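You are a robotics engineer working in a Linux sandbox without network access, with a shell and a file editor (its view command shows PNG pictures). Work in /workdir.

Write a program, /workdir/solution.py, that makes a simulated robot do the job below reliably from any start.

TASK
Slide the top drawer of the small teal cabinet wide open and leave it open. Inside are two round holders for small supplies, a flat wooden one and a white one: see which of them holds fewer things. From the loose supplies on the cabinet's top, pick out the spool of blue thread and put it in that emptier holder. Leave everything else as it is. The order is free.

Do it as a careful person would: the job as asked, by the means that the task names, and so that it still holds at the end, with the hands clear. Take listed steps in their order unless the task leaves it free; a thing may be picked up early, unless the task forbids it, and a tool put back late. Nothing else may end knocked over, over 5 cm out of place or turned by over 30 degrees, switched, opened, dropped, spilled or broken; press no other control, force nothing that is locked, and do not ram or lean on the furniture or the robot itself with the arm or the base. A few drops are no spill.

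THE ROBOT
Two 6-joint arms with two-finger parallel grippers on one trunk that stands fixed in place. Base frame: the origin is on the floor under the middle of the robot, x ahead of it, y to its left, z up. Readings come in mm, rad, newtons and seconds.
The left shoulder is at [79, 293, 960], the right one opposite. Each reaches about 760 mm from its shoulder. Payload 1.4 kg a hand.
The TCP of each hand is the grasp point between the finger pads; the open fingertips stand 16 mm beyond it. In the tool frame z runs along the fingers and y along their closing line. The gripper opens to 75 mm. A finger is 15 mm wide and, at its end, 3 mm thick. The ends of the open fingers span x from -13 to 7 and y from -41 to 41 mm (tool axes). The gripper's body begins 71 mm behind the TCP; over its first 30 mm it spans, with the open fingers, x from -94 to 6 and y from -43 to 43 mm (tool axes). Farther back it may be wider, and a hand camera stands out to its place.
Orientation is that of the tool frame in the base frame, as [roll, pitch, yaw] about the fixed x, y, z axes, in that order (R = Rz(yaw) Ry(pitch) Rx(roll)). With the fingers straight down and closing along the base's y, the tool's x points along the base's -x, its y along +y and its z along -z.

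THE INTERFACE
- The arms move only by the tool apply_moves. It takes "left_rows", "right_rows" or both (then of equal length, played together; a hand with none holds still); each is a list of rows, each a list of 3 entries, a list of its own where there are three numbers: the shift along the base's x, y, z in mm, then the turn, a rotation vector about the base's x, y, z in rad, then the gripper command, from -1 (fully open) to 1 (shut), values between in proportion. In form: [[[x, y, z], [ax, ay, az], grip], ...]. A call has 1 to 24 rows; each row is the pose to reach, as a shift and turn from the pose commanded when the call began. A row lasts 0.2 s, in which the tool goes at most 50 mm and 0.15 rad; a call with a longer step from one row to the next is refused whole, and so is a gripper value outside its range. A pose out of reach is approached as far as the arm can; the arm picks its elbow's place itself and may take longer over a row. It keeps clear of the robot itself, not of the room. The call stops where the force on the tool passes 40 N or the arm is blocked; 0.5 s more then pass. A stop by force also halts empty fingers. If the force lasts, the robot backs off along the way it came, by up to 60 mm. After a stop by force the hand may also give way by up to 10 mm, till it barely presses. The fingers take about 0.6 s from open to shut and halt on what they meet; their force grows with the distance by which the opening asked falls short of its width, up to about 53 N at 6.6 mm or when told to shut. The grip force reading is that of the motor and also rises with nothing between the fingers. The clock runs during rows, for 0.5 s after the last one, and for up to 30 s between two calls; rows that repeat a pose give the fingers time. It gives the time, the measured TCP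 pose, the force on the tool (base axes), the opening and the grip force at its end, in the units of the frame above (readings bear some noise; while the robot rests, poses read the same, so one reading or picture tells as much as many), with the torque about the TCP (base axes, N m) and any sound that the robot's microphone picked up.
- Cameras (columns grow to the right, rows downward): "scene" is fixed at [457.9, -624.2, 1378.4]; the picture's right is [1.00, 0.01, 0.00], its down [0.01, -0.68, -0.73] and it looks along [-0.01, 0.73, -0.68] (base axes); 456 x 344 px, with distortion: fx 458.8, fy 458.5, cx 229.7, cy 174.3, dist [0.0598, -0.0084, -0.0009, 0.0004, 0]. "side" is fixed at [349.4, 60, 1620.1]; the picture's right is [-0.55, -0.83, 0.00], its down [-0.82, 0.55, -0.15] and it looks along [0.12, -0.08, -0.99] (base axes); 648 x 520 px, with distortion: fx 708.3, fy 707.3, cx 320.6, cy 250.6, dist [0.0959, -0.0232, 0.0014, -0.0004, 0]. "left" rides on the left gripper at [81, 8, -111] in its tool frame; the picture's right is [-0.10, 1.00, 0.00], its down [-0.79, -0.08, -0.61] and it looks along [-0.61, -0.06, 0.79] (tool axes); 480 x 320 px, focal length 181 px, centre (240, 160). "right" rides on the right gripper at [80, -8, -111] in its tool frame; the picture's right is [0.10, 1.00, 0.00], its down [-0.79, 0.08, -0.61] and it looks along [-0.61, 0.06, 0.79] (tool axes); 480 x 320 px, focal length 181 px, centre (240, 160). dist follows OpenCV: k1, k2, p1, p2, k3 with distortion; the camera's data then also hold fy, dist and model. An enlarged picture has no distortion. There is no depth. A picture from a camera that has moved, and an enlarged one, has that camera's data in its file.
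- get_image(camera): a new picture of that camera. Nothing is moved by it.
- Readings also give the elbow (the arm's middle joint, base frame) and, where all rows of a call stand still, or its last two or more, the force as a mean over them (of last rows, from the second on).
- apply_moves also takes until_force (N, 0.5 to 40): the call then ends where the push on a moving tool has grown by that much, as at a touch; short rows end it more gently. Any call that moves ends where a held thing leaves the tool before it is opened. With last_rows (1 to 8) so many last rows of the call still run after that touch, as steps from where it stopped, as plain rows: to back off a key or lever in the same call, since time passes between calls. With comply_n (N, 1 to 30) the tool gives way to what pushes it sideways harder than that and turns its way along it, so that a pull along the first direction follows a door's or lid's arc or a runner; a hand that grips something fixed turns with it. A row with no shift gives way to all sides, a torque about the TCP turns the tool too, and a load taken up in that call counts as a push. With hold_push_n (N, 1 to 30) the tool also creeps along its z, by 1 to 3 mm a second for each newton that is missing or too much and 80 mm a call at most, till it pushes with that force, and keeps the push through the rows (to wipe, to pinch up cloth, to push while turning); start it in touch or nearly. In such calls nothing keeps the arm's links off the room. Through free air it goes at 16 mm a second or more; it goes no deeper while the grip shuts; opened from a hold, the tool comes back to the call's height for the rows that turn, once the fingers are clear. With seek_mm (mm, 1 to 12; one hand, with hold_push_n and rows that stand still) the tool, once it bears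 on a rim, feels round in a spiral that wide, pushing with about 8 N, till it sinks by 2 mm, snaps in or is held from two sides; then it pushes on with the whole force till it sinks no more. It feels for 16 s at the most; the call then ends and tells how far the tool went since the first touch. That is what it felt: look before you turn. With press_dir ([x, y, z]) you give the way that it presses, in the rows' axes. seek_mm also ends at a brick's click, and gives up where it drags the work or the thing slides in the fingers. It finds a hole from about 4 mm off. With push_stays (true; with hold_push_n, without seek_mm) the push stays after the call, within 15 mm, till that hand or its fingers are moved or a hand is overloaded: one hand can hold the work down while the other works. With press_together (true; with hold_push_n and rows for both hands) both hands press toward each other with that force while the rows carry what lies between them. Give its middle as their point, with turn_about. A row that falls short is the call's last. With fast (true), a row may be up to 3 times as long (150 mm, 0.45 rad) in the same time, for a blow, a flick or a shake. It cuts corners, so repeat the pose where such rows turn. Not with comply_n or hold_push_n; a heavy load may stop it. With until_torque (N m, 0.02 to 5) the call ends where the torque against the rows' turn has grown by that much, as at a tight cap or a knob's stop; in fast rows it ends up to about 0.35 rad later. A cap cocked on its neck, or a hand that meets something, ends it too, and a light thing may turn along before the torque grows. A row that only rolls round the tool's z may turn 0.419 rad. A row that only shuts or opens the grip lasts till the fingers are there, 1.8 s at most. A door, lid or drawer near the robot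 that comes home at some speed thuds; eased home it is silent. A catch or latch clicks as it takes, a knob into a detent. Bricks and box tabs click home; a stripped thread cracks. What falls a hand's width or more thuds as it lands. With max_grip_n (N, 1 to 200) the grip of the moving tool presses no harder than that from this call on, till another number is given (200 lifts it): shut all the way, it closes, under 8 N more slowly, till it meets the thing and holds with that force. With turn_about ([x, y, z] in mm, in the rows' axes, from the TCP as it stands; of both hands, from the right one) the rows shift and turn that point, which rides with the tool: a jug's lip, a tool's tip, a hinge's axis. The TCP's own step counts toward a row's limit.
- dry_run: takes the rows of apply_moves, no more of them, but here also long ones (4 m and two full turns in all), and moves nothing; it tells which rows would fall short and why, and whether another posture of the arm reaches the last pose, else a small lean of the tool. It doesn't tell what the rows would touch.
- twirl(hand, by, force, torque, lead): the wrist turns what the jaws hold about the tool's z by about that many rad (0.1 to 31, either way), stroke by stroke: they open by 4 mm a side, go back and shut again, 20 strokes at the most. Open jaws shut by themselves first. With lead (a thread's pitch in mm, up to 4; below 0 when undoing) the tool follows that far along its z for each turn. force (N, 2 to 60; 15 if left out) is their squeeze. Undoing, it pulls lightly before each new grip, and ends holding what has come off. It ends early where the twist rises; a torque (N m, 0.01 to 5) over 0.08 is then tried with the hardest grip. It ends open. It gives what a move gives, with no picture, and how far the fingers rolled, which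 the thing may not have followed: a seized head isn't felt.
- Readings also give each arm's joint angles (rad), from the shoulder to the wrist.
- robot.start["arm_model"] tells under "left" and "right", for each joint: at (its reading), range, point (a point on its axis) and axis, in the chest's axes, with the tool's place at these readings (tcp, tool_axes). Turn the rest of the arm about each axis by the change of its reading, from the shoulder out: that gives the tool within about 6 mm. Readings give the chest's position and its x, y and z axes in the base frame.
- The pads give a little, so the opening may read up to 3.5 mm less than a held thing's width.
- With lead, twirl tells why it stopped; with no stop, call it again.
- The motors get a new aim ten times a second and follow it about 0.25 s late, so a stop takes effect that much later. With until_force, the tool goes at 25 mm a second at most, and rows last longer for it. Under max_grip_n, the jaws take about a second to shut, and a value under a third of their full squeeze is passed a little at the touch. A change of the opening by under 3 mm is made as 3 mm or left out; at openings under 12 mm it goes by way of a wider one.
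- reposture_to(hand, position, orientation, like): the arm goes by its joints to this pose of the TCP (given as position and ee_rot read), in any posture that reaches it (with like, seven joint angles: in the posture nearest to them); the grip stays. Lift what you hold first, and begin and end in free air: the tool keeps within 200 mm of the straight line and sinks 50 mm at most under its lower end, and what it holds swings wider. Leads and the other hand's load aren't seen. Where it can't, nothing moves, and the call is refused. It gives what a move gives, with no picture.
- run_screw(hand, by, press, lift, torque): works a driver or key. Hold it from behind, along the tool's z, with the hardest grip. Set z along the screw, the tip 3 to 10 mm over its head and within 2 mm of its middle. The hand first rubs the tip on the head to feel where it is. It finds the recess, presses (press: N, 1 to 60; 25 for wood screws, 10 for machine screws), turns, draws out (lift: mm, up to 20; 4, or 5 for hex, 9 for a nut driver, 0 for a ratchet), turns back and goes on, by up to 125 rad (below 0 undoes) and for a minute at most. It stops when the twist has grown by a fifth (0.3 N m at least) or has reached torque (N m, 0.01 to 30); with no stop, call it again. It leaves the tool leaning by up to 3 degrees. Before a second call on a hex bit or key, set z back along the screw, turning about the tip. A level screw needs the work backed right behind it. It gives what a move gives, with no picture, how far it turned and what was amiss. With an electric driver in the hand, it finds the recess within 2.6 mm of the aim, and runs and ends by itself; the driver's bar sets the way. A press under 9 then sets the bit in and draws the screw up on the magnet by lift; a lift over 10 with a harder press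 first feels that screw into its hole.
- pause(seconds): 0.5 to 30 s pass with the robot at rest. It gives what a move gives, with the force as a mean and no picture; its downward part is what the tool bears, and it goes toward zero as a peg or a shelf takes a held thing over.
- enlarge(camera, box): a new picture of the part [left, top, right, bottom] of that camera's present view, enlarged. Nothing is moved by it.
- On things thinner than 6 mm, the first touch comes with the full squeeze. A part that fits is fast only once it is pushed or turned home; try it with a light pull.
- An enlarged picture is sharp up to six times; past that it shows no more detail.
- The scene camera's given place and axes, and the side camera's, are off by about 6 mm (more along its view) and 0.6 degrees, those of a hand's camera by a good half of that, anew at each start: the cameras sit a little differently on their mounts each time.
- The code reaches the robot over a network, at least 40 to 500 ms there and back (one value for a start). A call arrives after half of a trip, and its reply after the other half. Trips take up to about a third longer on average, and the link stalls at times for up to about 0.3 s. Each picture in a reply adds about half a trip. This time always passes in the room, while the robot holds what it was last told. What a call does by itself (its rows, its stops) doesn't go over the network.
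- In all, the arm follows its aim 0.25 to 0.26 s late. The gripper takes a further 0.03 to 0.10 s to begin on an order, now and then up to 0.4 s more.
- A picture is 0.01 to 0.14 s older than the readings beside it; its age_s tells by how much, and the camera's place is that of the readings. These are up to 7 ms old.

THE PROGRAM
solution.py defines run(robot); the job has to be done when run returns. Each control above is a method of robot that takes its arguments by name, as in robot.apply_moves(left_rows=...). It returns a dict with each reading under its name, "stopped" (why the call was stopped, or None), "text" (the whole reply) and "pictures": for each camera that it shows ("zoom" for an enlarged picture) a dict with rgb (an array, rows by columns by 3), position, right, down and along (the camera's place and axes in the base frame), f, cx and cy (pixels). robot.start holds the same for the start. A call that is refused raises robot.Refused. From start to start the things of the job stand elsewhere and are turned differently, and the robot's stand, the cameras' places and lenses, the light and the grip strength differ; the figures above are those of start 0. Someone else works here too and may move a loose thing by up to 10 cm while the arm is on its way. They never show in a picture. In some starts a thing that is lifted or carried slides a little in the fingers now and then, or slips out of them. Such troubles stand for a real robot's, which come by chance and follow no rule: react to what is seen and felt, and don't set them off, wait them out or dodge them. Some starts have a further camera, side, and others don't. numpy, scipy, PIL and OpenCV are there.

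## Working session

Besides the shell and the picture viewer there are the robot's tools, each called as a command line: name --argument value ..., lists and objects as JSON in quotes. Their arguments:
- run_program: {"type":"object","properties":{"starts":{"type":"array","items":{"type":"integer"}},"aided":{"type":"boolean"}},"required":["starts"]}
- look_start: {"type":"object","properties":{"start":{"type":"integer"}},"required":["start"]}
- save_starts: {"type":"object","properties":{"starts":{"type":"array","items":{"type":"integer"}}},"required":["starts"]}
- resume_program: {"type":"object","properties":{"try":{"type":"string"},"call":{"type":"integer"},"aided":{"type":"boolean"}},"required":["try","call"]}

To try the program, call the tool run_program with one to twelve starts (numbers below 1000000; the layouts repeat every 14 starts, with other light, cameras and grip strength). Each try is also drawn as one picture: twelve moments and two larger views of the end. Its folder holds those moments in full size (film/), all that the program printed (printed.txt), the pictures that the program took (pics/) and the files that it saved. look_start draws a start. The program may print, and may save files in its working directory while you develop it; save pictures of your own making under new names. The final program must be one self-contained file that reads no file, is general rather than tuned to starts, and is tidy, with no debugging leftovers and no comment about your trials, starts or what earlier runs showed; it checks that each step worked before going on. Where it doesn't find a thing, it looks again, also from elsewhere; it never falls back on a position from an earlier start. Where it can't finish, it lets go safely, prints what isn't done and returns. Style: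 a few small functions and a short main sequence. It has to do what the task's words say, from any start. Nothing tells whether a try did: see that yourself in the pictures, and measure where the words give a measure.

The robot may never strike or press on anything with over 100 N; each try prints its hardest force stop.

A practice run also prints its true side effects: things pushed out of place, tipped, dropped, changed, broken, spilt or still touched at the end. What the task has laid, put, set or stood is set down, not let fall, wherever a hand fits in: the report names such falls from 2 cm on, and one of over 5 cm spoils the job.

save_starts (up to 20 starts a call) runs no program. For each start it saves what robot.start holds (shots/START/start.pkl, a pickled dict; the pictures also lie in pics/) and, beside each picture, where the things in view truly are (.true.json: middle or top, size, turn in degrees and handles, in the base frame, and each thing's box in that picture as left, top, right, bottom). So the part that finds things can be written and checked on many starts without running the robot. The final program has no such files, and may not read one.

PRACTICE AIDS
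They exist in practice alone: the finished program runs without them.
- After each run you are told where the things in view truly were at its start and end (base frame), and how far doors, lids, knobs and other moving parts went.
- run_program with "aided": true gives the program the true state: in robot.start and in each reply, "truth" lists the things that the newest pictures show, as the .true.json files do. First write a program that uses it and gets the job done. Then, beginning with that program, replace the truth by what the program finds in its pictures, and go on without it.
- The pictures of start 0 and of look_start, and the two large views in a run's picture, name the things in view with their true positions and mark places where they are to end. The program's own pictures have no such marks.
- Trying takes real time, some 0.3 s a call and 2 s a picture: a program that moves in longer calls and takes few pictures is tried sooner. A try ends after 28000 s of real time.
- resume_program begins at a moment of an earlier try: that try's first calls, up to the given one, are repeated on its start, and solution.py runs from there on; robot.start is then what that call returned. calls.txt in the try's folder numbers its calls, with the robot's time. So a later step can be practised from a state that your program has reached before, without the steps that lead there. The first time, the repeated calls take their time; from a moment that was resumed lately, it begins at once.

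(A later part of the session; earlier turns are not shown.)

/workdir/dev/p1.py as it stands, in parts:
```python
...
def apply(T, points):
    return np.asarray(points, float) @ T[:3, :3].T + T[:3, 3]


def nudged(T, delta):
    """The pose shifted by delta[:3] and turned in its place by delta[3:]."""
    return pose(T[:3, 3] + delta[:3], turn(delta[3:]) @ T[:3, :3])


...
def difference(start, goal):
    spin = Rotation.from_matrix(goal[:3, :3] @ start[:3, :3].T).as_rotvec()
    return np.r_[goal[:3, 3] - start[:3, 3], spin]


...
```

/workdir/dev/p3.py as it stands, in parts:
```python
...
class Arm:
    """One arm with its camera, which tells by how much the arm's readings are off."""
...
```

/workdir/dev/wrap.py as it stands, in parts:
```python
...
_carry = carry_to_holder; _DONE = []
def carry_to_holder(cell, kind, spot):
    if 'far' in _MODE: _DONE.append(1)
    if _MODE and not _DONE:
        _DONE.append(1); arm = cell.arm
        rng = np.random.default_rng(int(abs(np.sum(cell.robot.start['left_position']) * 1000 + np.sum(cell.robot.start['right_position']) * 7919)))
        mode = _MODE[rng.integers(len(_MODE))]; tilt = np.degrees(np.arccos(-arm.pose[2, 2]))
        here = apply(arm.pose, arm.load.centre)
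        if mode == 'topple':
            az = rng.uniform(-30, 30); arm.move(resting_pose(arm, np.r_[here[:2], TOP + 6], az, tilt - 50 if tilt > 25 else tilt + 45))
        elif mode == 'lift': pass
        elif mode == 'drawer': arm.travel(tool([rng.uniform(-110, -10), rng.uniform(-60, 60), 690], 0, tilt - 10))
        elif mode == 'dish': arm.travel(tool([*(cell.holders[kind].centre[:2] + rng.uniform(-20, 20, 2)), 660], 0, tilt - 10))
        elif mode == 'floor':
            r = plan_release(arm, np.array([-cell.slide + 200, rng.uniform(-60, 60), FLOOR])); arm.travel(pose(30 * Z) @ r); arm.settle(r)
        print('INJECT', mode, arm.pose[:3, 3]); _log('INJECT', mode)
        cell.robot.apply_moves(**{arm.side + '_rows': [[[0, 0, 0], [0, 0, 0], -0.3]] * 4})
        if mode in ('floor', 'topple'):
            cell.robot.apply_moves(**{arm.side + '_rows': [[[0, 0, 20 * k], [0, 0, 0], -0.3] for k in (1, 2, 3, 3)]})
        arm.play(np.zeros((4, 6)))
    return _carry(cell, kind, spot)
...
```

run_program --starts '[1000,1001,1002,1003,1004,1005,1006,1007,1008,1009,1010,1011]'

```text
start 1000: the program ran to its end; ended at 146 s after 107 calls; force stops 0; side effects: none; picture: runs/024_start1000/film.png
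truly, at the start (base frame, mm): top stationery cabinet drawer middle [728.0, 10.0, 537.0], slid to 0.0 (shut 0.0, open 315.0); thread spool middle [665.0, -52.0, 641.0], turned -42.0 degrees; embossing folder lid middle [462.0, -325.0, 810.0], turned to -0.0 degrees (shut 0.0, open 78.0); press bed middle [466.0, -325.0, 804.0], slid to 0.0 (shut 0.0, open 165.0); steel roller middle [550.0, -325.0, 829.0], turned to 0.0 degrees (shut 0.0, open 360.0); cream note paper middle [305.0, -350.0, 760.0], its own corners [[251.0, -280.0, 760.0], [251.0, -420.0, 760.0], [359.0, -420.0, 760.0], [359.0, -280.0, 760.0]], 100% lying open; crank embossing press middle [550.0, -325.0, 822.0], turned -90.0 degrees; press crank middle [550.0, -427.0, 891.0], turned to 0.0 degrees (shut 0.0, open 360.0)
truly, at the end (base frame, mm): top stationery cabinet drawer middle [420.0, 10.0, 537.0], slid to 308.0 (shut 0.0, open 315.0); thread spool middle [378.0, -33.0, 545.0], turned -59.0 degrees; button dish middle [383.0, -35.0, 526.0], turned -90.0 degrees; cream note paper middle [305.0, -350.0, 760.0], its own corners [[251.0, -280.0, 760.0], [251.0, -420.0, 760.0], [359.0, -420.0, 760.0], [359.0, -280.0, 760.0]], 100% lying open; embossing folder lid middle [462.0, -325.0, 810.0], turned to -0.0 degrees (shut 0.0, open 78.0); press bed middle [466.0, -325.0, 804.0], slid to 0.0 (shut 0.0, open 165.0); steel roller middle [550.0, -325.0, 829.0], turned to 0.0 degrees (shut 0.0, open 360.0); press crank middle [550.0, -427.0, 891.0], turned to 0.0 degrees (shut 0.0, open 360.0); crank embossing press middle [550.0, -325.0, 822.0], turned -90.0 degrees
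truly, parts that move: top stationery cabinet drawer slides from 0 (shut) to 315 (open) mm: 0 at the start, 0 to 308 on the way, 308 at the end; embossing folder lid turns from 0 (shut) to 78 (open) degrees: -0 at the start, -0 to -0 on the way, -0 at the end; press bed slides from 0 (shut) to 165 (open) mm: 0 at the start, 0 to 0 on the way, 0 at the end; steel roller turns from 0 (shut) to 360 (open) degrees: 0 at the start, 0 to 0 on the way, 0 at the end; press crank turns from 0 (shut) to 360 (open) degrees: 0 at the start, 0 to 0 on the way, 0 at the end; second stationery cabinet drawer slides from 0 (shut) to 315 (open) mm: 0 at the start, 0 to 0 on the way, 0 at the end; third stationery cabinet drawer slides from 0 (shut) to 315 (open) mm: 0 at the start, 0 to 0 on the way, 0 at the end; fourth stationery cabinet drawer slides from 0 (shut) to 315 (open) mm: 0 at the start, 0 to 0 on the way, 0 at the end
The wooden holder has 3 things, the white one 0.
Done: the drawer is open by 313 mm and the spool is in the white holder.

start 1001: the program ran to its end; ended at 101 s after 77 calls; force stops 0; side effects: none; picture: runs/024_start1001/film.png
truly, at the start (base frame, mm): top stationery cabinet drawer middle [522.0, -507.0, 537.0], slid to 0.0 (shut 0.0, open 315.0); thread spool middle [597.0, -409.0, 641.0], turned -146.0 degrees; crank embossing press middle [159.0, -619.0, 822.0], turned -135.0 degrees; embossing folder lid middle [97.0, -557.0, 810.0], turned to -0.0 degrees (shut 0.0, open 78.0); eraser middle [516.0, -586.0, 626.0], turned -135.0 degrees; cream note paper middle [-32.0, -463.0, 760.0], its own corners [[-20.0, -375.0, 760.0], [-119.0, -474.0, 760.0], [-43.0, -551.0, 760.0], [56.0, -452.0, 760.0]], 100% lying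 open; glue stick middle [565.0, -650.0, 668.0], turned -135.0 degrees; pink washi tape roll middle [650.0, -579.0, 627.0], turned -135.0 degrees
truly, at the end (base frame, mm): top stationery cabinet drawer middle [304.0, -289.0, 537.0], slid to 308.3 (shut 0.0, open 315.0); thread spool middle [358.0, -362.0, 545.0], turned -144.0 degrees; button dish middle [355.0, -362.0, 526.0], turned 49.0 degrees; embossing folder lid middle [97.0, -557.0, 810.0], turned to -0.0 degrees (shut 0.0, open 78.0); crank embossing press middle [159.0, -619.0, 822.0], turned -135.0 degrees; cream note paper middle [-32.0, -463.0, 760.0], its own corners [[-20.0, -375.0, 760.0], [-119.0, -474.0, 760.0], [-43.0, -551.0, 760.0], [56.0, -452.0, 760.0]], 100% lying open; button middle [303.0, -237.0, 543.0], turned -135.0 degrees; button middle [337.0, -224.0, 543.0], turned -135.0 degrees; button middle [313.0, -204.0, 543.0], turned -135.0 degrees; lid middle [316.0, -224.0, 528.0], turned -135.0 degrees
truly, parts that move: top stationery cabinet drawer slides from 0 (shut) to 315 (open) mm: 0 at the start, 0 to 308.4 on the way, 308.3 at the end; embossing folder lid turns from 0 (shut) to 78 (open) degrees: -0 at the start, -0 to -0 on the way, -0 at the end; second stationery cabinet drawer slides from 0 (shut) to 315 (open) mm: 0 at the start, 0 to 0 on the way, 0 at the end; third stationery cabinet drawer slides from 0 (shut) to 315 (open) mm: 0 at the start, 0 to 0 on the way, 0 at the end; fourth stationery cabinet drawer slides from 0 (shut) to 315 (open) mm: 0 at the start, 0 to 0 on the way, 0 at the end; fifth stationery cabinet drawer slides from 0 (shut) to 315 (open) mm: 0 at the start, 0 to 0 on the way, 0 at the end
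The wooden holder has 3 things, the white one 0.
Done: the drawer is open by 310 mm and the spool is in the white holder.

start 1002: the program ran to its end; ended at 100 s after 79 calls; force stops 0; side effects: none; picture: runs/024_start1002/film.png
truly, at the start (base frame, mm): top stationery cabinet drawer middle [678.0, -40.0, 537.0], slid to 0.0 (shut 0.0, open 315.0); thread spool middle [572.0, -28.0, 641.0], turned 85.0 degrees; embossing folder lid middle [412.0, -375.0, 810.0], turned to -0.0 degrees (shut 0.0, open 78.0); press bed middle [416.0, -375.0, 804.0], slid to 0.0 (shut 0.0, open 165.0); steel roller middle [500.0, -375.0, 829.0], turned to 0.0 degrees (shut 0.0, open 360.0); crank embossing press middle [500.0, -375.0, 822.0], turned -90.0 degrees; cream note paper middle [255.0, -400.0, 760.0], its own corners [[201.0, -330.0, 760.0], [201.0, -470.0, 760.0], [309.0, -470.0, 760.0], [309.0, -330.0, 760.0]], 100% lying open; press crank middle [500.0, -477.0, 891.0], turned to 0.0 degrees (shut 0.0, open 360.0); eraser middle [674.0, -100.0, 626.0], turned -90.0 degrees
truly, at the end (base frame, mm): top stationery cabinet drawer middle [367.0, -40.0, 537.0], slid to 311.1 (shut 0.0, open 315.0); thread spool middle [328.0, -87.0, 545.0], turned 84.0 degrees; button dish middle [330.0, -85.0, 526.0], turned -90.0 degrees; embossing folder lid middle [412.0, -375.0, 810.0], turned to -0.0 degrees (shut 0.0, open 78.0); press bed middle [416.0, -375.0, 804.0], slid to 0.0 (shut 0.0, open 165.0); cream note paper middle [255.0, -400.0, 760.0], its own corners [[201.0, -330.0, 760.0], [201.0, -470.0, 760.0], [309.0, -470.0, 760.0], [309.0, -330.0, 760.0]], 100% lying open; steel roller middle [500.0, -375.0, 829.0], turned to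 0.0 degrees (shut 0.0, open 360.0); crank embossing press middle [500.0, -375.0, 822.0], turned -90.0 degrees; press crank middle [500.0, -477.0, 891.0], turned to 0.0 degrees (shut 0.0, open 360.0)
truly, parts that move: top stationery cabinet drawer slides from 0 (shut) to 315 (open) mm: 0 at the start, 0 to 311.1 on the way, 311.1 at the end; embossing folder lid turns from 0 (shut) to 78 (open) degrees: -0 at the start, -0 to -0 on the way, -0 at the end; press bed slides from 0 (shut) to 165 (open) mm: 0 at the start, 0 to 0 on the way, 0 at the end; steel roller turns from 0 (shut) to 360 (open) degrees: 0 at the start, 0 to 0 on the way, 0 at the end; press crank turns from 0 (shut) to 360 (open) degrees: 0 at the start, 0 to 0 on the way, 0 at the end; second stationery cabinet drawer slides from 0 (shut) to 315 (open) mm: 0 at the start, 0 to 0 on the way, 0 at the end; third stationery cabinet drawer slides from 0 (shut) to 315 (open) mm: 0 at the start, 0 to 0 on the way, 0 at the end; fourth stationery cabinet drawer slides from 0 (shut) to 315 (open) mm: 0 at the start, 0 to 0 on the way, 0 at the end
The wooden holder has 3 things, the white one 0.
Done: the drawer is open by 312 mm and the spool is in the white holder.

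start 1003: the program ran to its end; ended at 118 s after 97 calls; force stops 0; side effects: none; picture: runs/024_start1003/film.png
truly, at the start (base frame, mm): top stationery cabinet drawer middle [678.0, 10.0, 537.0], slid to 0.0 (shut 0.0, open 315.0); thread spool middle [602.0, 15.0, 641.0], turned -80.0 degrees; embossing folder lid middle [412.0, -325.0, 810.0], turned to -0.0 degrees (shut 0.0, open 78.0); press bed middle [416.0, -325.0, 804.0], slid to 0.0 (shut 0.0, open 165.0); steel roller middle [500.0, -325.0, 829.0], turned to 0.0 degrees (shut 0.0, open 360.0); crank embossing press middle [500.0, -325.0, 822.0], turned -90.0 degrees; cream note paper middle [255.0, -350.0, 760.0], its own corners [[201.0, -280.0, 760.0], [201.0, -420.0, 760.0], [309.0, -420.0, 760.0], [309.0, -280.0, 760.0]], 100% lying open; press crank middle [500.0, -427.0, 891.0], turned to 0.0 degrees (shut 0.0, open 360.0); eraser middle [655.0, -50.0, 626.0], turned -90.0 degrees
truly, at the end (base frame, mm): top stationery cabinet drawer middle [373.0, 10.0, 537.0], slid to 304.2 (shut 0.0, open 315.0); thread spool middle [330.0, -29.0, 545.0], turned -65.0 degrees; button dish middle [337.0, -35.0, 526.0], turned -90.0 degrees; embossing folder lid middle [412.0, -325.0, 810.0], turned to -0.0 degrees (shut 0.0, open 78.0); press bed middle [416.0, -325.0, 804.0], slid to 0.0 (shut 0.0, open 165.0); cream note paper middle [255.0, -350.0, 760.0], its own corners [[201.0, -280.0, 760.0], [201.0, -420.0, 760.0], [309.0, -420.0, 760.0], [309.0, -280.0, 760.0]], 100% lying open; steel roller middle [500.0, -325.0, 829.0], turned to 0.0 degrees (shut 0.0, open 360.0); press crank middle [500.0, -427.0, 891.0], turned to 0.0 degrees (shut 0.0, open 360.0);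 crank embossing press middle [500.0, -325.0, 822.0], turned -90.0 degrees; punch lever middle [585.0, -580.0, 833.0], turned to -0.0 degrees (shut 0.0, open 15.0); punch catch drawer middle [549.0, -580.0, 767.0], slid to 0.0 (shut 0.0, open 100.0)
truly, parts that move: top stationery cabinet drawer slides from 0 (shut) to 315 (open) mm: 0 at the start, 0 to 304.2 on the way, 304.2 at the end; embossing folder lid turns from 0 (shut) to 78 (open) degrees: -0 at the start, -0 to -0 on the way, -0 at the end; press bed slides from 0 (shut) to 165 (open) mm: 0 at the start, 0 to 0 on the way, 0 at the end; steel roller turns from 0 (shut) to 360 (open) degrees: 0 at the start, 0 to 0 on the way, 0 at the end; press crank turns from 0 (shut) to 360 (open) degrees: 0 at the start, 0 to 0 on the way, 0 at the end; punch lever turns from 0 (shut) to 15 (open) degrees: -0 at the start, -0 to -0 on the way, -0 at the end; punch catch drawer slides from 0 (shut) to 100 (open) mm: 0 at the start, 0 to 0 on the way, 0 at the end; second stationery cabinet drawer slides from 0 (shut) to 315 (open) mm: 0 at the start, 0 to 0 on the way, 0 at the end
The wooden holder has 3 things, the white one 0.
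Done: the drawer is open by 312 mm and the spool is in the white holder.

start 1004: the program ran to its end; ended at 122 s after 90 calls; force stops 0; side effects: none; picture: runs/024_start1004/film.png
truly, at the start (base frame, mm): top stationery cabinet drawer middle [678.0, 10.0, 537.0], slid to 0.0 (shut 0.0, open 315.0); thread spool middle [671.0, 23.0, 641.0], turned -27.0 degrees; embossing folder lid middle [412.0, -325.0, 810.0], turned to -0.0 degrees (shut 0.0, open 78.0); press bed middle [416.0, -325.0, 804.0], slid to 0.0 (shut 0.0, open 165.0); steel roller middle [500.0, -325.0, 829.0], turned to 0.0 degrees (shut 0.0, open 360.0); crank embossing press middle [500.0, -325.0, 822.0], turned -90.0 degrees; cream note paper middle [255.0, -350.0, 760.0], its own corners [[201.0, -280.0, 760.0], [201.0, -420.0, 760.0], [309.0, -420.0, 760.0], [309.0, -280.0, 760.0]], 100% lying open; press crank middle [500.0, -427.0, 891.0], turned to 0.0 degrees (shut 0.0, open 360.0); eraser middle [620.0, -15.0, 626.0], turned -90.0 degrees; glue stick middle [700.0, -25.0, 668.0], turned -90.0 degrees
truly, at the end (base frame, mm): top stationery cabinet drawer middle [372.0, 10.0, 537.0], slid to 305.7 (shut 0.0, open 315.0); thread spool middle [334.0, -29.0, 545.0], turned -11.0 degrees; button dish middle [335.0, -35.0, 526.0], turned -90.0 degrees; embossing folder lid middle [412.0, -325.0, 810.0], turned to -0.0 degrees (shut 0.0, open 78.0); press bed middle [416.0, -325.0, 804.0], slid to 0.0 (shut 0.0, open 165.0); cream note paper middle [255.0, -350.0, 760.0], its own corners [[201.0, -280.0, 760.0], [201.0, -420.0, 760.0], [309.0, -420.0, 760.0], [309.0, -280.0, 760.0]], 100% lying open; steel roller middle [500.0, -325.0, 829.0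], turned to 0.0 degrees (shut 0.0, open 360.0); press crank middle [500.0, -427.0, 891.0], turned to 0.0 degrees (shut 0.0, open 360.0); crank embossing press middle [500.0, -325.0, 822.0], turned -90.0 degrees; punch lever middle [585.0, -580.0, 833.0], turned to -0.0 degrees (shut 0.0, open 15.0); punch catch drawer middle [549.0, -580.0, 767.0], slid to 0.0 (shut 0.0, open 100.0)
truly, parts that move: top stationery cabinet drawer slides from 0 (shut) to 315 (open) mm: 0 at the start, 0 to 305.7 on the way, 305.7 at the end; embossing folder lid turns from 0 (shut) to 78 (open) degrees: -0 at the start, -0 to -0 on the way, -0 at the end; press bed slides from 0 (shut) to 165 (open) mm: 0 at the start, 0 to 0 on the way, 0 at the end; steel roller turns from 0 (shut) to 360 (open) degrees: 0 at the start, 0 to 0 on the way, 0 at the end; press crank turns from 0 (shut) to 360 (open) degrees: 0 at the start, 0 to 0 on the way, 0 at the end; second stationery cabinet drawer slides from 0 (shut) to 315 (open) mm: 0 at the start, 0 to 0 on the way, 0 at the end; third stationery cabinet drawer slides from 0 (shut) to 315 (open) mm: 0 at the start, 0 to 0 on the way, 0 at the end; fourth stationery cabinet drawer slides from 0 (shut) to 315 (open) mm: 0 at the start, 0 to 0 on the way, 0 at the end
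The wooden holder has 3 things, the white one 0.
Done: the drawer is open by 316 mm and the spool is in the white holder.

start 1005: the program ran to its end; ended at 144 s after 115 calls; force stops 0; side effects: none; picture: runs/024_start1005/film.png
truly, at the start (base frame, mm): top stationery cabinet drawer middle [728.0, -40.0, 537.0], slid to 0.0 (shut 0.0, open 315.0); thread spool middle [652.0, 75.0, 641.0], turned 152.0 degrees; embossing folder lid middle [462.0, -375.0, 810.0], turned to -0.0 degrees (shut 0.0, open 78.0); press bed middle [466.0, -375.0, 804.0], slid to 0.0 (shut 0.0, open 165.0); cream note paper middle [305.0, -400.0, 760.0], its own corners [[251.0, -330.0, 760.0], [251.0, -470.0, 760.0], [359.0, -470.0, 760.0], [359.0, -330.0, 760.0]], 100% lying open; steel roller middle [550.0, -375.0, 829.0], turned to 0.0 degrees (shut 0.0, open 360.0); crank embossing press middle [550.0, -375.0, 822.0], turned -90.0 degrees; press crank middle [550.0, -477.0, 891.0], turned to 0.0 degrees (shut 0.0, open 360.0)
truly, at the end (base frame, mm): top stationery cabinet drawer middle [426.0, -40.0, 537.0], slid to 301.3 (shut 0.0, open 315.0); thread spool middle [432.0, -89.0, 545.0], turned 121.0 degrees; button dish middle [426.0, -89.0, 526.0], turned -91.0 degrees; cream note paper middle [305.0, -400.0, 760.0], its own corners [[251.0, -330.0, 760.0], [251.0, -470.0, 760.0], [359.0, -470.0, 760.0], [359.0, -330.0, 760.0]], 100% lying open; embossing folder lid middle [462.0, -375.0, 810.0], turned to -0.0 degrees (shut 0.0, open 78.0); press bed middle [466.0, -375.0, 804.0], slid to 0.0 (shut 0.0, open 165.0); steel roller middle [550.0, -375.0, 829.0], turned to 0.0 degrees (shut 0.0, open 360.0); crank embossing press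 middle [550.0, -375.0, 822.0], turned -90.0 degrees; press crank middle [550.0, -477.0, 891.0], turned to 0.0 degrees (shut 0.0, open 360.0)
truly, parts that move: top stationery cabinet drawer slides from 0 (shut) to 315 (open) mm: 0 at the start, 0 to 301.3 on the way, 301.3 at the end; embossing folder lid turns from 0 (shut) to 78 (open) degrees: -0 at the start, -0 to -0 on the way, -0 at the end; press bed slides from 0 (shut) to 165 (open) mm: 0 at the start, 0 to 0 on the way, 0 at the end; steel roller turns from 0 (shut) to 360 (open) degrees: 0 at the start, 0 to 0 on the way, 0 at the end; press crank turns from 0 (shut) to 360 (open) degrees: 0 at the start, 0 to 0 on the way, 0 at the end; second stationery cabinet drawer slides from 0 (shut) to 315 (open) mm: 0 at the start, 0 to 0 on the way, 0 at the end; third stationery cabinet drawer slides from 0 (shut) to 315 (open) mm: 0 at the start, 0 to 0 on the way, 0 at the end; fourth stationery cabinet drawer slides from 0 (shut) to 315 (open) mm: 0 at the start, 0 to 0 on the way, 0 at the end
The wooden holder has 3 things, the white one 0.
Done: the drawer is open by 308 mm and the spool is in the white holder.

start 1006: the program ran to its end; ended at 163 s after 120 calls; force stops 0; side effects: none; picture: runs/024_start1006/film.png
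truly, at the start (base frame, mm): top stationery cabinet drawer middle [678.0, 10.0, 537.0], slid to 0.0 (shut 0.0, open 315.0); thread spool middle [577.0, -64.0, 641.0], turned 146.0 degrees; embossing folder lid middle [412.0, -325.0, 810.0], turned to -0.0 degrees (shut 0.0, open 78.0); press bed middle [416.0, -325.0, 804.0], slid to 0.0 (shut 0.0, open 165.0); steel roller middle [500.0, -325.0, 829.0], turned to 0.0 degrees (shut 0.0, open 360.0); crank embossing press middle [500.0, -325.0, 822.0], turned -90.0 degrees; cream note paper middle [255.0, -350.0, 760.0], its own corners [[201.0, -280.0, 760.0], [201.0, -420.0, 760.0], [309.0, -420.0, 760.0], [309.0, -280.0, 760.0]], 100% lying open; press crank middle [500.0, -427.0, 891.0], turned to 0.0 degrees (shut 0.0, open 360.0); eraser middle [620.0, -108.0, 626.0], turned -90.0 degrees; pink washi tape roll middle [710.0, -8.0, 627.0], turned -90.0 degrees; glue stick middle [700.0, -118.0, 668.0], turned -90.0 degrees
truly, at the end (base frame, mm): top stationery cabinet drawer middle [368.0, 10.0, 537.0], slid to 309.2 (shut 0.0, open 315.0); thread spool middle [332.0, -33.0, 545.0], turned 162.0 degrees; button dish middle [332.0, -35.0, 526.0], turned -90.0 degrees; embossing folder lid middle [412.0, -325.0, 810.0], turned to -0.0 degrees (shut 0.0, open 78.0); press bed middle [416.0, -325.0, 804.0], slid to 0.0 (shut 0.0, open 165.0); cream note paper middle [255.0, -350.0, 760.0], its own corners [[201.0, -280.0, 760.0], [201.0, -420.0, 760.0], [309.0, -420.0, 760.0], [309.0, -280.0, 760.0]], 100% lying open; steel roller middle [500.0, -325.0, 829.0], turned to 0.0 degrees (shut 0.0, open 360.0); press crank middle [500.0, -427.0, 891.0], turned to 0.0 degrees (shut 0.0, open 360.0); crank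 embossing press middle [500.0, -325.0, 822.0], turned -90.0 degrees; punch lever middle [585.0, -580.0, 833.0], turned to -0.0 degrees (shut 0.0, open 15.0); punch catch drawer middle [549.0, -580.0, 767.0], slid to 0.0 (shut 0.0, open 100.0)
truly, parts that move: top stationery cabinet drawer slides from 0 (shut) to 315 (open) mm: 0 at the start, 0 to 309.2 on the way, 309.2 at the end; embossing folder lid turns from 0 (shut) to 78 (open) degrees: -0 at the start, -0 to -0 on the way, -0 at the end; press bed slides from 0 (shut) to 165 (open) mm: 0 at the start, 0 to 0 on the way, 0 at the end; steel roller turns from 0 (shut) to 360 (open) degrees: 0 at the start, 0 to 0 on the way, 0 at the end; press crank turns from 0 (shut) to 360 (open) degrees: 0 at the start, 0 to 0 on the way, 0 at the end; punch lever turns from 0 (shut) to 15 (open) degrees: -0 at the start, -0 to -0 on the way, -0 at the end; punch catch drawer slides from 0 (shut) to 100 (open) mm: 0 at the start, 0 to 0 on the way, 0 at the end; second stationery cabinet drawer slides from 0 (shut) to 315 (open) mm: 0 at the start, 0 to 0 on the way, 0 at the end
The wooden holder has 3 things, the white one 0.
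Done: the drawer is open by 313 mm and the spool is in the white holder.

start 1007: the program ran to its end; ended at 105 s after 76 calls; force stops 0; side effects: button dish was pushed out of place; picture: runs/024_start1007/film.png
truly, at the start (base frame, mm): top stationery cabinet drawer middle [678.0, 10.0, 537.0], slid to 0.0 (shut 0.0, open 315.0); thread spool middle [617.0, 133.0, 641.0], turned -99.0 degrees; embossing folder lid middle [412.0, -325.0, 810.0], turned to -0.0 degrees (shut 0.0, open 78.0); press bed middle [416.0, -325.0, 804.0], slid to 0.0 (shut 0.0, open 165.0); cream note paper middle [255.0, -350.0, 760.0], its own corners [[201.0, -280.0, 760.0], [201.0, -420.0, 760.0], [309.0, -420.0, 760.0], [309.0, -280.0, 760.0]], 100% lying open; steel roller middle [500.0, -325.0, 829.0], turned to 0.0 degrees (shut 0.0, open 360.0); crank embossing press middle [500.0, -325.0, 822.0], turned -90.0 degrees; press crank middle [500.0, -427.0, 891.0], turned to 0.0 degrees (shut 0.0, open 360.0)
truly, at the end (base frame, mm): top stationery cabinet drawer middle [370.0, 10.0, 537.0], slid to 307.8 (shut 0.0, open 315.0); thread spool middle [419.0, -33.0, 545.0], turned -129.0 degrees; button dish middle [413.0, -31.0, 526.0], turned -90.0 degrees; embossing folder lid middle [412.0, -325.0, 810.0], turned to -0.0 degrees (shut 0.0, open 78.0); press bed middle [416.0, -325.0, 804.0], slid to 0.0 (shut 0.0, open 165.0); cream note paper middle [255.0, -350.0, 760.0], its own corners [[201.0, -280.0, 760.0], [201.0, -420.0, 760.0], [309.0, -420.0, 760.0], [309.0, -280.0, 760.0]], 100% lying open; steel roller middle [500.0, -325.0, 829.0], turned to 0.0 degrees (shut 0.0, open 360.0); press crank middle [500.0, -427.0, 891.0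], turned to 0.0 degrees (shut 0.0, open 360.0); crank embossing press middle [500.0, -325.0, 822.0], turned -90.0 degrees; punch lever middle [585.0, -580.0, 833.0], turned to -0.0 degrees (shut 0.0, open 15.0); punch catch drawer middle [549.0, -580.0, 767.0], slid to 0.0 (shut 0.0, open 100.0)
truly, parts that move: top stationery cabinet drawer slides from 0 (shut) to 315 (open) mm: 0 at the start, 0 to 307.8 on the way, 307.8 at the end; embossing folder lid turns from 0 (shut) to 78 (open) degrees: -0 at the start, -0 to -0 on the way, -0 at the end; press bed slides from 0 (shut) to 165 (open) mm: 0 at the start, 0 to 0 on the way, 0 at the end; steel roller turns from 0 (shut) to 360 (open) degrees: 0 at the start, 0 to 0 on the way, 0 at the end; press crank turns from 0 (shut) to 360 (open) degrees: 0 at the start, 0 to 0 on the way, 0 at the end; punch lever turns from 0 (shut) to 15 (open) degrees: -0 at the start, -0 to -0 on the way, -0 at the end; punch catch drawer slides from 0 (shut) to 100 (open) mm: 0 at the start, 0 to 0 on the way, 0 at the end; second stationery cabinet drawer slides from 0 (shut) to 315 (open) mm: 0 at the start, 0 to 0 on the way, 0 at the end
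The wooden holder has 3 things, the white one 0.
Done: the drawer is open by 310 mm and the spool is in the white holder.

start 1008: the program ran to its end; ended at 125 s after 87 calls; force stops 0; side effects: none; picture: runs/024_start1008/film.png
truly, at the start (base frame, mm): top stationery cabinet drawer middle [678.0, -40.0, 537.0], slid to 0.0 (shut 0.0, open 315.0); thread spool middle [619.0, 67.0, 641.0], turned -17.0 degrees; embossing folder lid middle [412.0, -375.0, 810.0], turned to -0.0 degrees (shut 0.0, open 78.0); press bed middle [416.0, -375.0, 804.0], slid to 0.0 (shut 0.0, open 165.0); steel roller middle [500.0, -375.0, 829.0], turned to 0.0 degrees (shut 0.0, open 360.0); crank embossing press middle [500.0, -375.0, 822.0], turned -90.0 degrees; cream note paper middle [255.0, -400.0, 760.0], its own corners [[201.0, -330.0, 760.0], [201.0, -470.0, 760.0], [309.0, -470.0, 760.0], [309.0, -330.0, 760.0]], 100% lying open; press crank middle [500.0, -477.0, 891.0], turned to 0.0 degrees (shut 0.0, open 360.0); eraser middle [620.0, -39.0, 626.0], turned -90.0 degrees
truly, at the end (base frame, mm): top stationery cabinet drawer middle [374.0, -40.0, 537.0], slid to 303.3 (shut 0.0, open 315.0); thread spool middle [447.0, -49.0, 545.0], turned -17.0 degrees; button dish middle [448.0, -52.0, 526.0], turned 176.0 degrees; embossing folder lid middle [412.0, -375.0, 810.0], turned to -0.0 degrees (shut 0.0, open 78.0); press bed middle [416.0, -375.0, 804.0], slid to 0.0 (shut 0.0, open 165.0); cream note paper middle [255.0, -400.0, 760.0], its own corners [[201.0, -330.0, 760.0], [201.0, -470.0, 760.0], [309.0, -470.0, 760.0], [309.0, -330.0, 760.0]], 100% lying open; steel roller middle [500.0, -375.0, 829.0], turned to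 0.0 degrees (shut 0.0, open 360.0); crank embossing press middle [500.0, -375.0, 822.0], turned -90.0 degrees; press crank middle [500.0, -477.0, 891.0], turned to 0.0 degrees (shut 0.0, open 360.0)
truly, parts that move: top stationery cabinet drawer slides from 0 (shut) to 315 (open) mm: 0 at the start, 0 to 303.3 on the way, 303.3 at the end; embossing folder lid turns from 0 (shut) to 78 (open) degrees: -0 at the start, -0 to -0 on the way, -0 at the end; press bed slides from 0 (shut) to 165 (open) mm: 0 at the start, 0 to 0 on the way, 0 at the end; steel roller turns from 0 (shut) to 360 (open) degrees: 0 at the start, 0 to 0 on the way, 0 at the end; press crank turns from 0 (shut) to 360 (open) degrees: 0 at the start, 0 to 0 on the way, 0 at the end; second stationery cabinet drawer slides from 0 (shut) to 315 (open) mm: 0 at the start, 0 to 0 on the way, 0 at the end; third stationery cabinet drawer slides from 0 (shut) to 315 (open) mm: 0 at the start, 0 to 0 on the way, 0 at the end; fourth stationery cabinet drawer slides from 0 (shut) to 315 (open) mm: 0 at the start, 0 to 0 on the way, 0 at the end
The wooden holder has 3 things, the white one 0.
Done: the drawer is open by 309 mm and the spool is in the white holder.

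start 1009: the program ran to its end; ended at 115 s after 95 calls; force stops 0; side effects: none; picture: runs/024_start1009/film.png
truly, at the start (base frame, mm): top stationery cabinet drawer middle [678.0, 10.0, 537.0], slid to 0.0 (shut 0.0, open 315.0); thread spool middle [584.0, 105.0, 641.0], turned 113.0 degrees; embossing folder lid middle [412.0, -325.0, 810.0], turned to -0.0 degrees (shut 0.0, open 78.0); press bed middle [416.0, -325.0, 804.0], slid to 0.0 (shut 0.0, open 165.0); cream note paper middle [255.0, -350.0, 760.0], its own corners [[201.0, -280.0, 760.0], [201.0, -420.0, 760.0], [309.0, -420.0, 760.0], [309.0, -280.0, 760.0]], 100% lying open; steel roller middle [500.0, -325.0, 829.0], turned to 0.0 degrees (shut 0.0, open 360.0); crank embossing press middle [500.0, -325.0, 822.0], turned -90.0 degrees; eraser middle [620.0, -93.0, 626.0], turned -90.0 degrees; pink washi tape roll middle [710.0, 7.0, 627.0], turned -90.0 degrees; glue stick middle [700.0, -103.0, 668.0], turned -90.0 degrees
truly, at the end (base frame, mm): top stationery cabinet drawer middle [373.0, 10.0, 537.0], slid to 304.5 (shut 0.0, open 315.0); thread spool middle [337.0, -29.0, 545.0], turned 108.0 degrees; button dish middle [337.0, -35.0, 526.0], turned -90.0 degrees; embossing folder lid middle [412.0, -325.0, 810.0], turned to -0.0 degrees (shut 0.0, open 78.0); press bed middle [416.0, -325.0, 804.0], slid to 0.0 (shut 0.0, open 165.0); cream note paper middle [255.0, -350.0, 760.0], its own corners [[201.0, -280.0, 760.0], [201.0, -420.0, 760.0], [309.0, -420.0, 760.0], [309.0, -280.0, 760.0]], 100% lying open; steel roller middle [500.0, -325.0, 829.0], turned to 0.0 degrees (shut 0.0, open 360.0); crank embossing press middle [500.0, -325.0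, 822.0], turned -90.0 degrees; punch lever middle [585.0, -580.0, 833.0], turned to -0.0 degrees (shut 0.0, open 15.0); punch catch drawer middle [549.0, -580.0, 767.0], slid to 0.0 (shut 0.0, open 100.0)
truly, parts that move: top stationery cabinet drawer slides from 0 (shut) to 315 (open) mm: 0 at the start, 0 to 304.5 on the way, 304.5 at the end; embossing folder lid turns from 0 (shut) to 78 (open) degrees: -0 at the start, -0 to -0 on the way, -0 at the end; press bed slides from 0 (shut) to 165 (open) mm: 0 at the start, 0 to 0 on the way, 0 at the end; steel roller turns from 0 (shut) to 360 (open) degrees: 0 at the start, 0 to 0 on the way, 0 at the end; second stationery cabinet drawer slides from 0 (shut) to 315 (open) mm: 0 at the start, 0 to 0 on the way, 0 at the end; third stationery cabinet drawer slides from 0 (shut) to 315 (open) mm: 0 at the start, 0 to 0 on the way, 0 at the end; fourth stationery cabinet drawer slides from 0 (shut) to 315 (open) mm: 0 at the start, 0 to 0 on the way, 0 at the end; fifth stationery cabinet drawer slides from 0 (shut) to 315 (open) mm: 0 at the start, 0 to 0 on the way, 0 at the end
The wooden holder has 3 things, the white one 0.
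Done: the drawer is open by 312 mm and the spool is in the white holder.

start 1010: the program ran to its end; ended at 97 s after 71 calls; force stops 0; side effects: none; picture: runs/024_start1010/film.png
truly, at the start (base frame, mm): top stationery cabinet drawer middle [543.0, 416.0, 537.0], slid to 0.0 (shut 0.0, open 315.0); thread spool middle [529.0, 407.0, 641.0], turned 137.0 degrees; cream note paper middle [499.0, -138.0, 760.0], its own corners [[411.0, -126.0, 760.0], [510.0, -225.0, 760.0], [586.0, -149.0, 760.0], [487.0, -50.0, 760.0]], 100% lying open; embossing folder lid middle [592.0, -9.0, 810.0], turned to -0.0 degrees (shut 0.0, open 78.0); press bed middle [595.0, -6.0, 804.0], slid to 0.0 (shut 0.0, open 165.0); crank embossing press middle [654.0, 53.0, 822.0], turned -45.0 degrees
truly, at the end (base frame, mm): top stationery cabinet drawer middle [329.0, 202.0, 537.0], slid to 302.6 (shut 0.0, open 315.0); thread spool middle [416.0, 234.0, 545.0], turned 137.0 degrees; button dish middle [417.0, 240.0, 526.0], turned -134.0 degrees; cream note paper middle [499.0, -138.0, 760.0], its own corners [[411.0, -126.0, 760.0], [510.0, -225.0, 760.0], [586.0, -149.0, 760.0], [487.0, -50.0, 760.0]], 100% lying open; button middle [263.0, 235.0, 543.0], turned -45.0 degrees; button middle [276.0, 201.0, 543.0], turned -45.0 degrees; button middle [243.0, 211.0, 543.0], turned -45.0 degrees; lid middle [263.0, 214.0, 528.0], turned -45.0 degrees; embossing folder lid middle [592.0, -9.0, 810.0], turned to -0.0 degrees (shut 0.0, open 78.0)
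truly, parts that move: top stationery cabinet drawer slides from 0 (shut) to 315 (open) mm: 0 at the start, 0 to 302.6 on the way, 302.6 at the end; embossing folder lid turns from 0 (shut) to 78 (open) degrees: -0 at the start, -0 to -0 on the way, -0 at the end; press bed slides from 0 (shut) to 165 (open) mm: 0 at the start, 0 to 0 on the way, 0 at the end; second stationery cabinet drawer slides from 0 (shut) to 315 (open) mm: 0 at the start, 0 to 0 on the way, 0 at the end; third stationery cabinet drawer slides from 0 (shut) to 315 (open) mm: 0 at the start, 0 to 0 on the way, 0 at the end; fourth stationery cabinet drawer slides from 0 (shut) to 315 (open) mm: 0 at the start, 0 to 0 on the way, 0 at the end; fifth stationery cabinet drawer slides from 0 (shut) to 315 (open) mm: 0 at the start, 0 to 0 on the way, 0 at the end; steel roller turns from 0 (shut) to 360 (open) degrees: 0 at the start, 0 to 0 on the way, 0 at the end
The wooden holder has 3 things, the white one 0.
Done: the drawer is open by 306 mm and the spool is in the white holder.

start 1011: the program ran to its end; ended at 106 s after 82 calls; force stops 0; side effects: none; picture: runs/024_start1011/film.png
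truly, at the start (base frame, mm): top stationery cabinet drawer middle [628.0, 10.0, 537.0], slid to 0.0 (shut 0.0, open 315.0); thread spool middle [538.0, 102.0, 641.0], turned -141.0 degrees; embossing folder lid middle [362.0, -325.0, 810.0], turned to -0.0 degrees (shut 0.0, open 78.0); press bed middle [366.0, -325.0, 804.0], slid to 0.0 (shut 0.0, open 165.0); steel roller middle [450.0, -325.0, 829.0], turned to 0.0 degrees (shut 0.0, open 360.0); crank embossing press middle [450.0, -325.0, 822.0], turned -90.0 degrees; press crank middle [450.0, -427.0, 891.0], turned to 0.0 degrees (shut 0.0, open 360.0); cream note paper middle [205.0, -350.0, 760.0], its own corners [[151.0, -280.0, 760.0], [151.0, -420.0, 760.0], [259.0, -420.0, 760.0], [259.0, -280.0, 760.0]], 100% lying open; eraser middle [612.0, -50.0, 626.0], turned -90.0 degrees; glue stick middle [692.0, -60.0, 668.0], turned -90.0 degrees
truly, at the end (base frame, mm): top stationery cabinet drawer middle [320.0, 10.0, 537.0], slid to 307.8 (shut 0.0, open 315.0); thread spool middle [281.0, -39.0, 545.0], turned -138.0 degrees; button dish middle [283.0, -35.0, 526.0], turned -90.0 degrees; embossing folder lid middle [362.0, -325.0, 810.0], turned to -0.0 degrees (shut 0.0, open 78.0); press bed middle [366.0, -325.0, 804.0], slid to 0.0 (shut 0.0, open 165.0); steel roller middle [450.0, -325.0, 829.0], turned to 0.0 degrees (shut 0.0, open 360.0); press crank middle [450.0, -427.0, 891.0], turned to 0.0 degrees (shut 0.0, open 360.0); cream note paper middle [205.0, -350.0, 760.0], its own corners [[151.0, -280.0, 760.0], [151.0, -420.0, 760.0], [259.0, -420.0, 760.0], [259.0, -280.0, 760.0]], 100% lying open; crank embossing press middle [450.0, -325.0, 822.0], turned -90.0 degrees; punch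 lever middle [535.0, -580.0, 833.0], turned to -0.0 degrees (shut 0.0, open 15.0); punch catch drawer middle [499.0, -580.0, 767.0], slid to 0.0 (shut 0.0, open 100.0); lever circle punch middle [525.0, -580.0, 794.0], turned -90.0 degrees
truly, parts that move: top stationery cabinet drawer slides from 0 (shut) to 315 (open) mm: 0 at the start, 0 to 307.8 on the way, 307.8 at the end; embossing folder lid turns from 0 (shut) to 78 (open) degrees: -0 at the start, -0 to -0 on the way, -0 at the end; press bed slides from 0 (shut) to 165 (open) mm: 0 at the start, 0 to 0 on the way, 0 at the end; steel roller turns from 0 (shut) to 360 (open) degrees: 0 at the start, 0 to 0 on the way, 0 at the end; press crank turns from 0 (shut) to 360 (open) degrees: 0 at the start, 0 to 0 on the way, 0 at the end; second stationery cabinet drawer slides from 0 (shut) to 315 (open) mm: 0 at the start, 0 to 0 on the way, 0 at the end; third stationery cabinet drawer slides from 0 (shut) to 315 (open) mm: 0 at the start, 0 to 0 on the way, 0 at the end; fourth stationery cabinet drawer slides from 0 (shut) to 315 (open) mm: 0 at the start, 0 to 0 on the way, 0 at the end
The wooden holder has 3 things, the white one 0.
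Done: the drawer is open by 312 mm and the spool is in the white holder.
```

```bash
cd /workdir/runs/024_start1007; ls pics | grep png; cut -c1-200 calls.txt
```

```text
000_left.png
000_right.png
000_scene.png
000_side.png
005_left.png
008_left.png
028_left.png
030_left.png
040_left.png
042_left.png
043_zoom.png
044_zoom.png
047_left.png
049_left.png
050_zoom.png
053_left.png
057_left.png
058_zoom.png
061_left.png
062_zoom.png
073_left.png
074_zoom.png
077_left.png
078_zoom.png
088_left.png
089_zoom.png
090_zoom.png
1 3.5 s apply_moves
2 5.6 s apply_moves
3 8.5 s apply_moves
4 8.7 s get_image
5 12.7 s apply_moves
6 12.9 s get_image
7 14.9 s apply_moves
8 16.0 s apply_moves
9 17.1 s apply_moves
10 18.4 s apply_moves
11 19.4 s apply_moves
12 20.5 s apply_moves
13 23.0 s apply_moves
14 23.2 s dry_run
15 23.4 s dry_run
16 23.5 s dry_run
17 23.7 s dry_run
18 28.8 s apply_moves
19 30.3 s apply_moves
20 32.6 s apply_moves
21 34.9 s apply_moves
22 35.0 s get_image
23 37.2 s apply_moves
24 37.4 s get_image
25 39.5 s apply_moves
26 42.4 s apply_moves
27 43.7 s apply_moves
28 44.8 s apply_moves
29 46.1 s apply_moves
30 47.5 s apply_moves
31 49.6 s apply_moves
32 49.8 s get_image
33 51.1 s apply_moves
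34 51.3 s get_image
35 52.1 s enlarge
36 52.3 s enlarge
37 54.3 s apply_moves
38 54.5 s get_image
39 56.6 s apply_moves
40 56.8 s get_image
41 57.2 s enlarge
42 60.3 s apply_moves
43 60.5 s get_image
44 62.8 s dry_run
45 65.5 s apply_moves
46 65.7 s get_image
47 66.1 s enlarge
48 68.2 s apply_moves
49 69.3 s apply_moves
50 69.5 s get_image
51 69.8 s enlarge
52 71.5 s apply_moves
53 74.2 s apply_moves
54 76.1 s apply_moves
55 76.4 s dry_run
56 77.7 s apply_moves
57 81.9 s apply_moves
58 83.6 s apply_moves
59 83.8 s get_image
60 84.1 s enlarge
61 84.7 s dry_run
62 86.2 s apply_moves
63 86.3 s get_image
64 86.7 s enlarge
65 87.2 s dry_run
66 88.7 s apply_moves
67 89.8 s apply_moves
68 91.4 s apply_moves
69 92.9 s apply_moves
70 95.0 s apply_moves
71 97.9 s apply_moves
72 98.1 s get_image
73 99.2 s enlarge
74 99.5 s enlarge
75 101.3 s apply_moves
76 104.9 s apply_moves
```

View /workdir/runs/024_start1007/film.png

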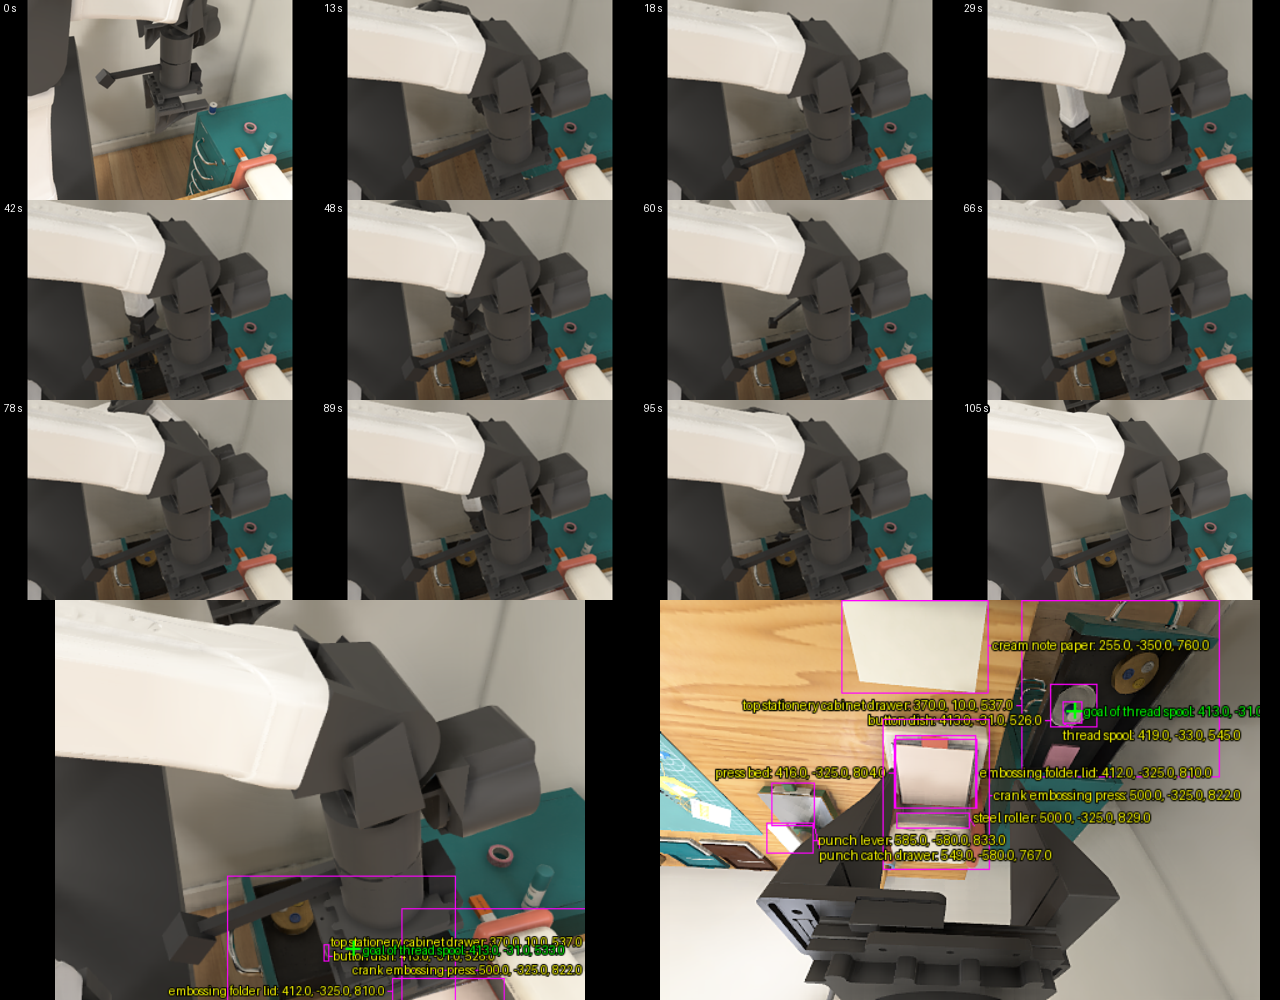

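```bash
cd /workdir/runs/024_start1007/pics; python3 - <<'E'
import cv2,numpy as np
names='028 030 040 042 047 049 053 073 088'.split()
ims=[cv2.putText(cv2.imread(n+'_left.png'),n,(5,20),0,0.7,(0,255,255),2) for n in names]
cv2.imwrite('/workdir/dev/viz/a.png',np.vstack([np.hstack(ims[i:i+3]) for i in (0,3,6)]))
E
```

```text
(no output)
```

View /workdir/dev/viz/a.png

```text
The path /workdir/dev/viz/a.png does not exist. Please provide a valid path.
```

```bash
cd /workdir/runs/024_start1007/pics; ls -d /workdir/viz /workdir/dev/viz; python3 - <<'E'
import cv2,numpy as np
names='028 030 040 042 047 049 053 073 088'.split()
ims=[cv2.putText(cv2.imread(n+'_left.png'),n,(5,20),0,0.7,(0,255,255),2) for n in names]
print(cv2.imwrite('/workdir/viz/a.png',np.vstack([np.hstack(ims[i:i+3]) for i in (0,3,6)])))
E
```

```text
/workdir/viz
Truels: cannot access '/workdir/dev/viz': No such file or directory
```

View /workdir/viz/a.png

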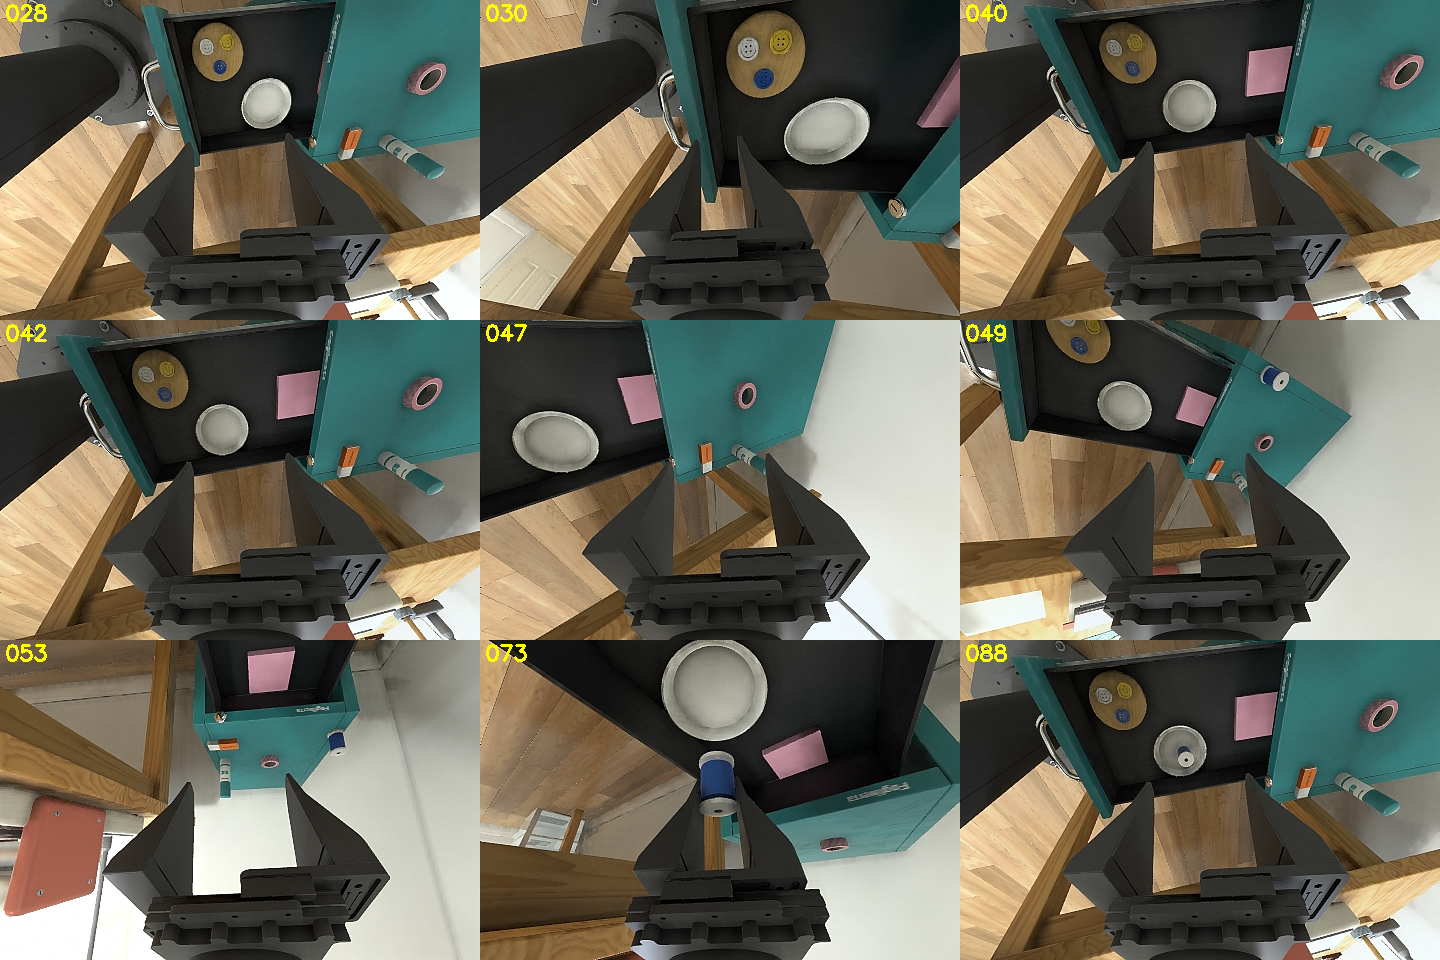

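```bash
cd /workdir; cat > dev/probe.py <<'E'

_mv = Arm.move
def _probe_move(self, goal, speed=150, **o):
    if self.asked_opening == 0 and 7 < self.opening < 17 and goal[0, 3] < -120 and not self.load and self.cell.slide < 50:
        a = self.pose; d = difference(a, goal)
        for s in np.linspace(0, 1, 9)[1:]:
            ok = _mv(self, nudged(a, d * s), speed, **o)
            r = self.cell.robot.get_image(camera=self.side)
            print('PULL', r['time'], [(t['name'][-6:], apply(self.cell.from_base, t['centre']).round().tolist(), t.get('now')) for t in r['truth'] if t['name'] in ('button dish', 'lid') or t['name'].startswith('top stat')])
        return ok
    return _mv(self, goal, speed, **o)
Arm.move = _probe_move
E
cat dev/p1.py dev/p2.py dev/p3.py dev/wrap.py dev/probe.py > solution.py; sed -i 's/^def carry_to_holder(cell, kind, spot):/def carry_to_holder(cell, kind, spot):/' solution.py; python3 -m py_compile solution.py; grep -l "=>  True" runs/*/trace.txt | wc -l; for f in runs/*/trace.txt; do grep -A3 "holder_moved Cell" $f | grep -q -E "=>  True *$" && echo $f; done
```

```text
70
```

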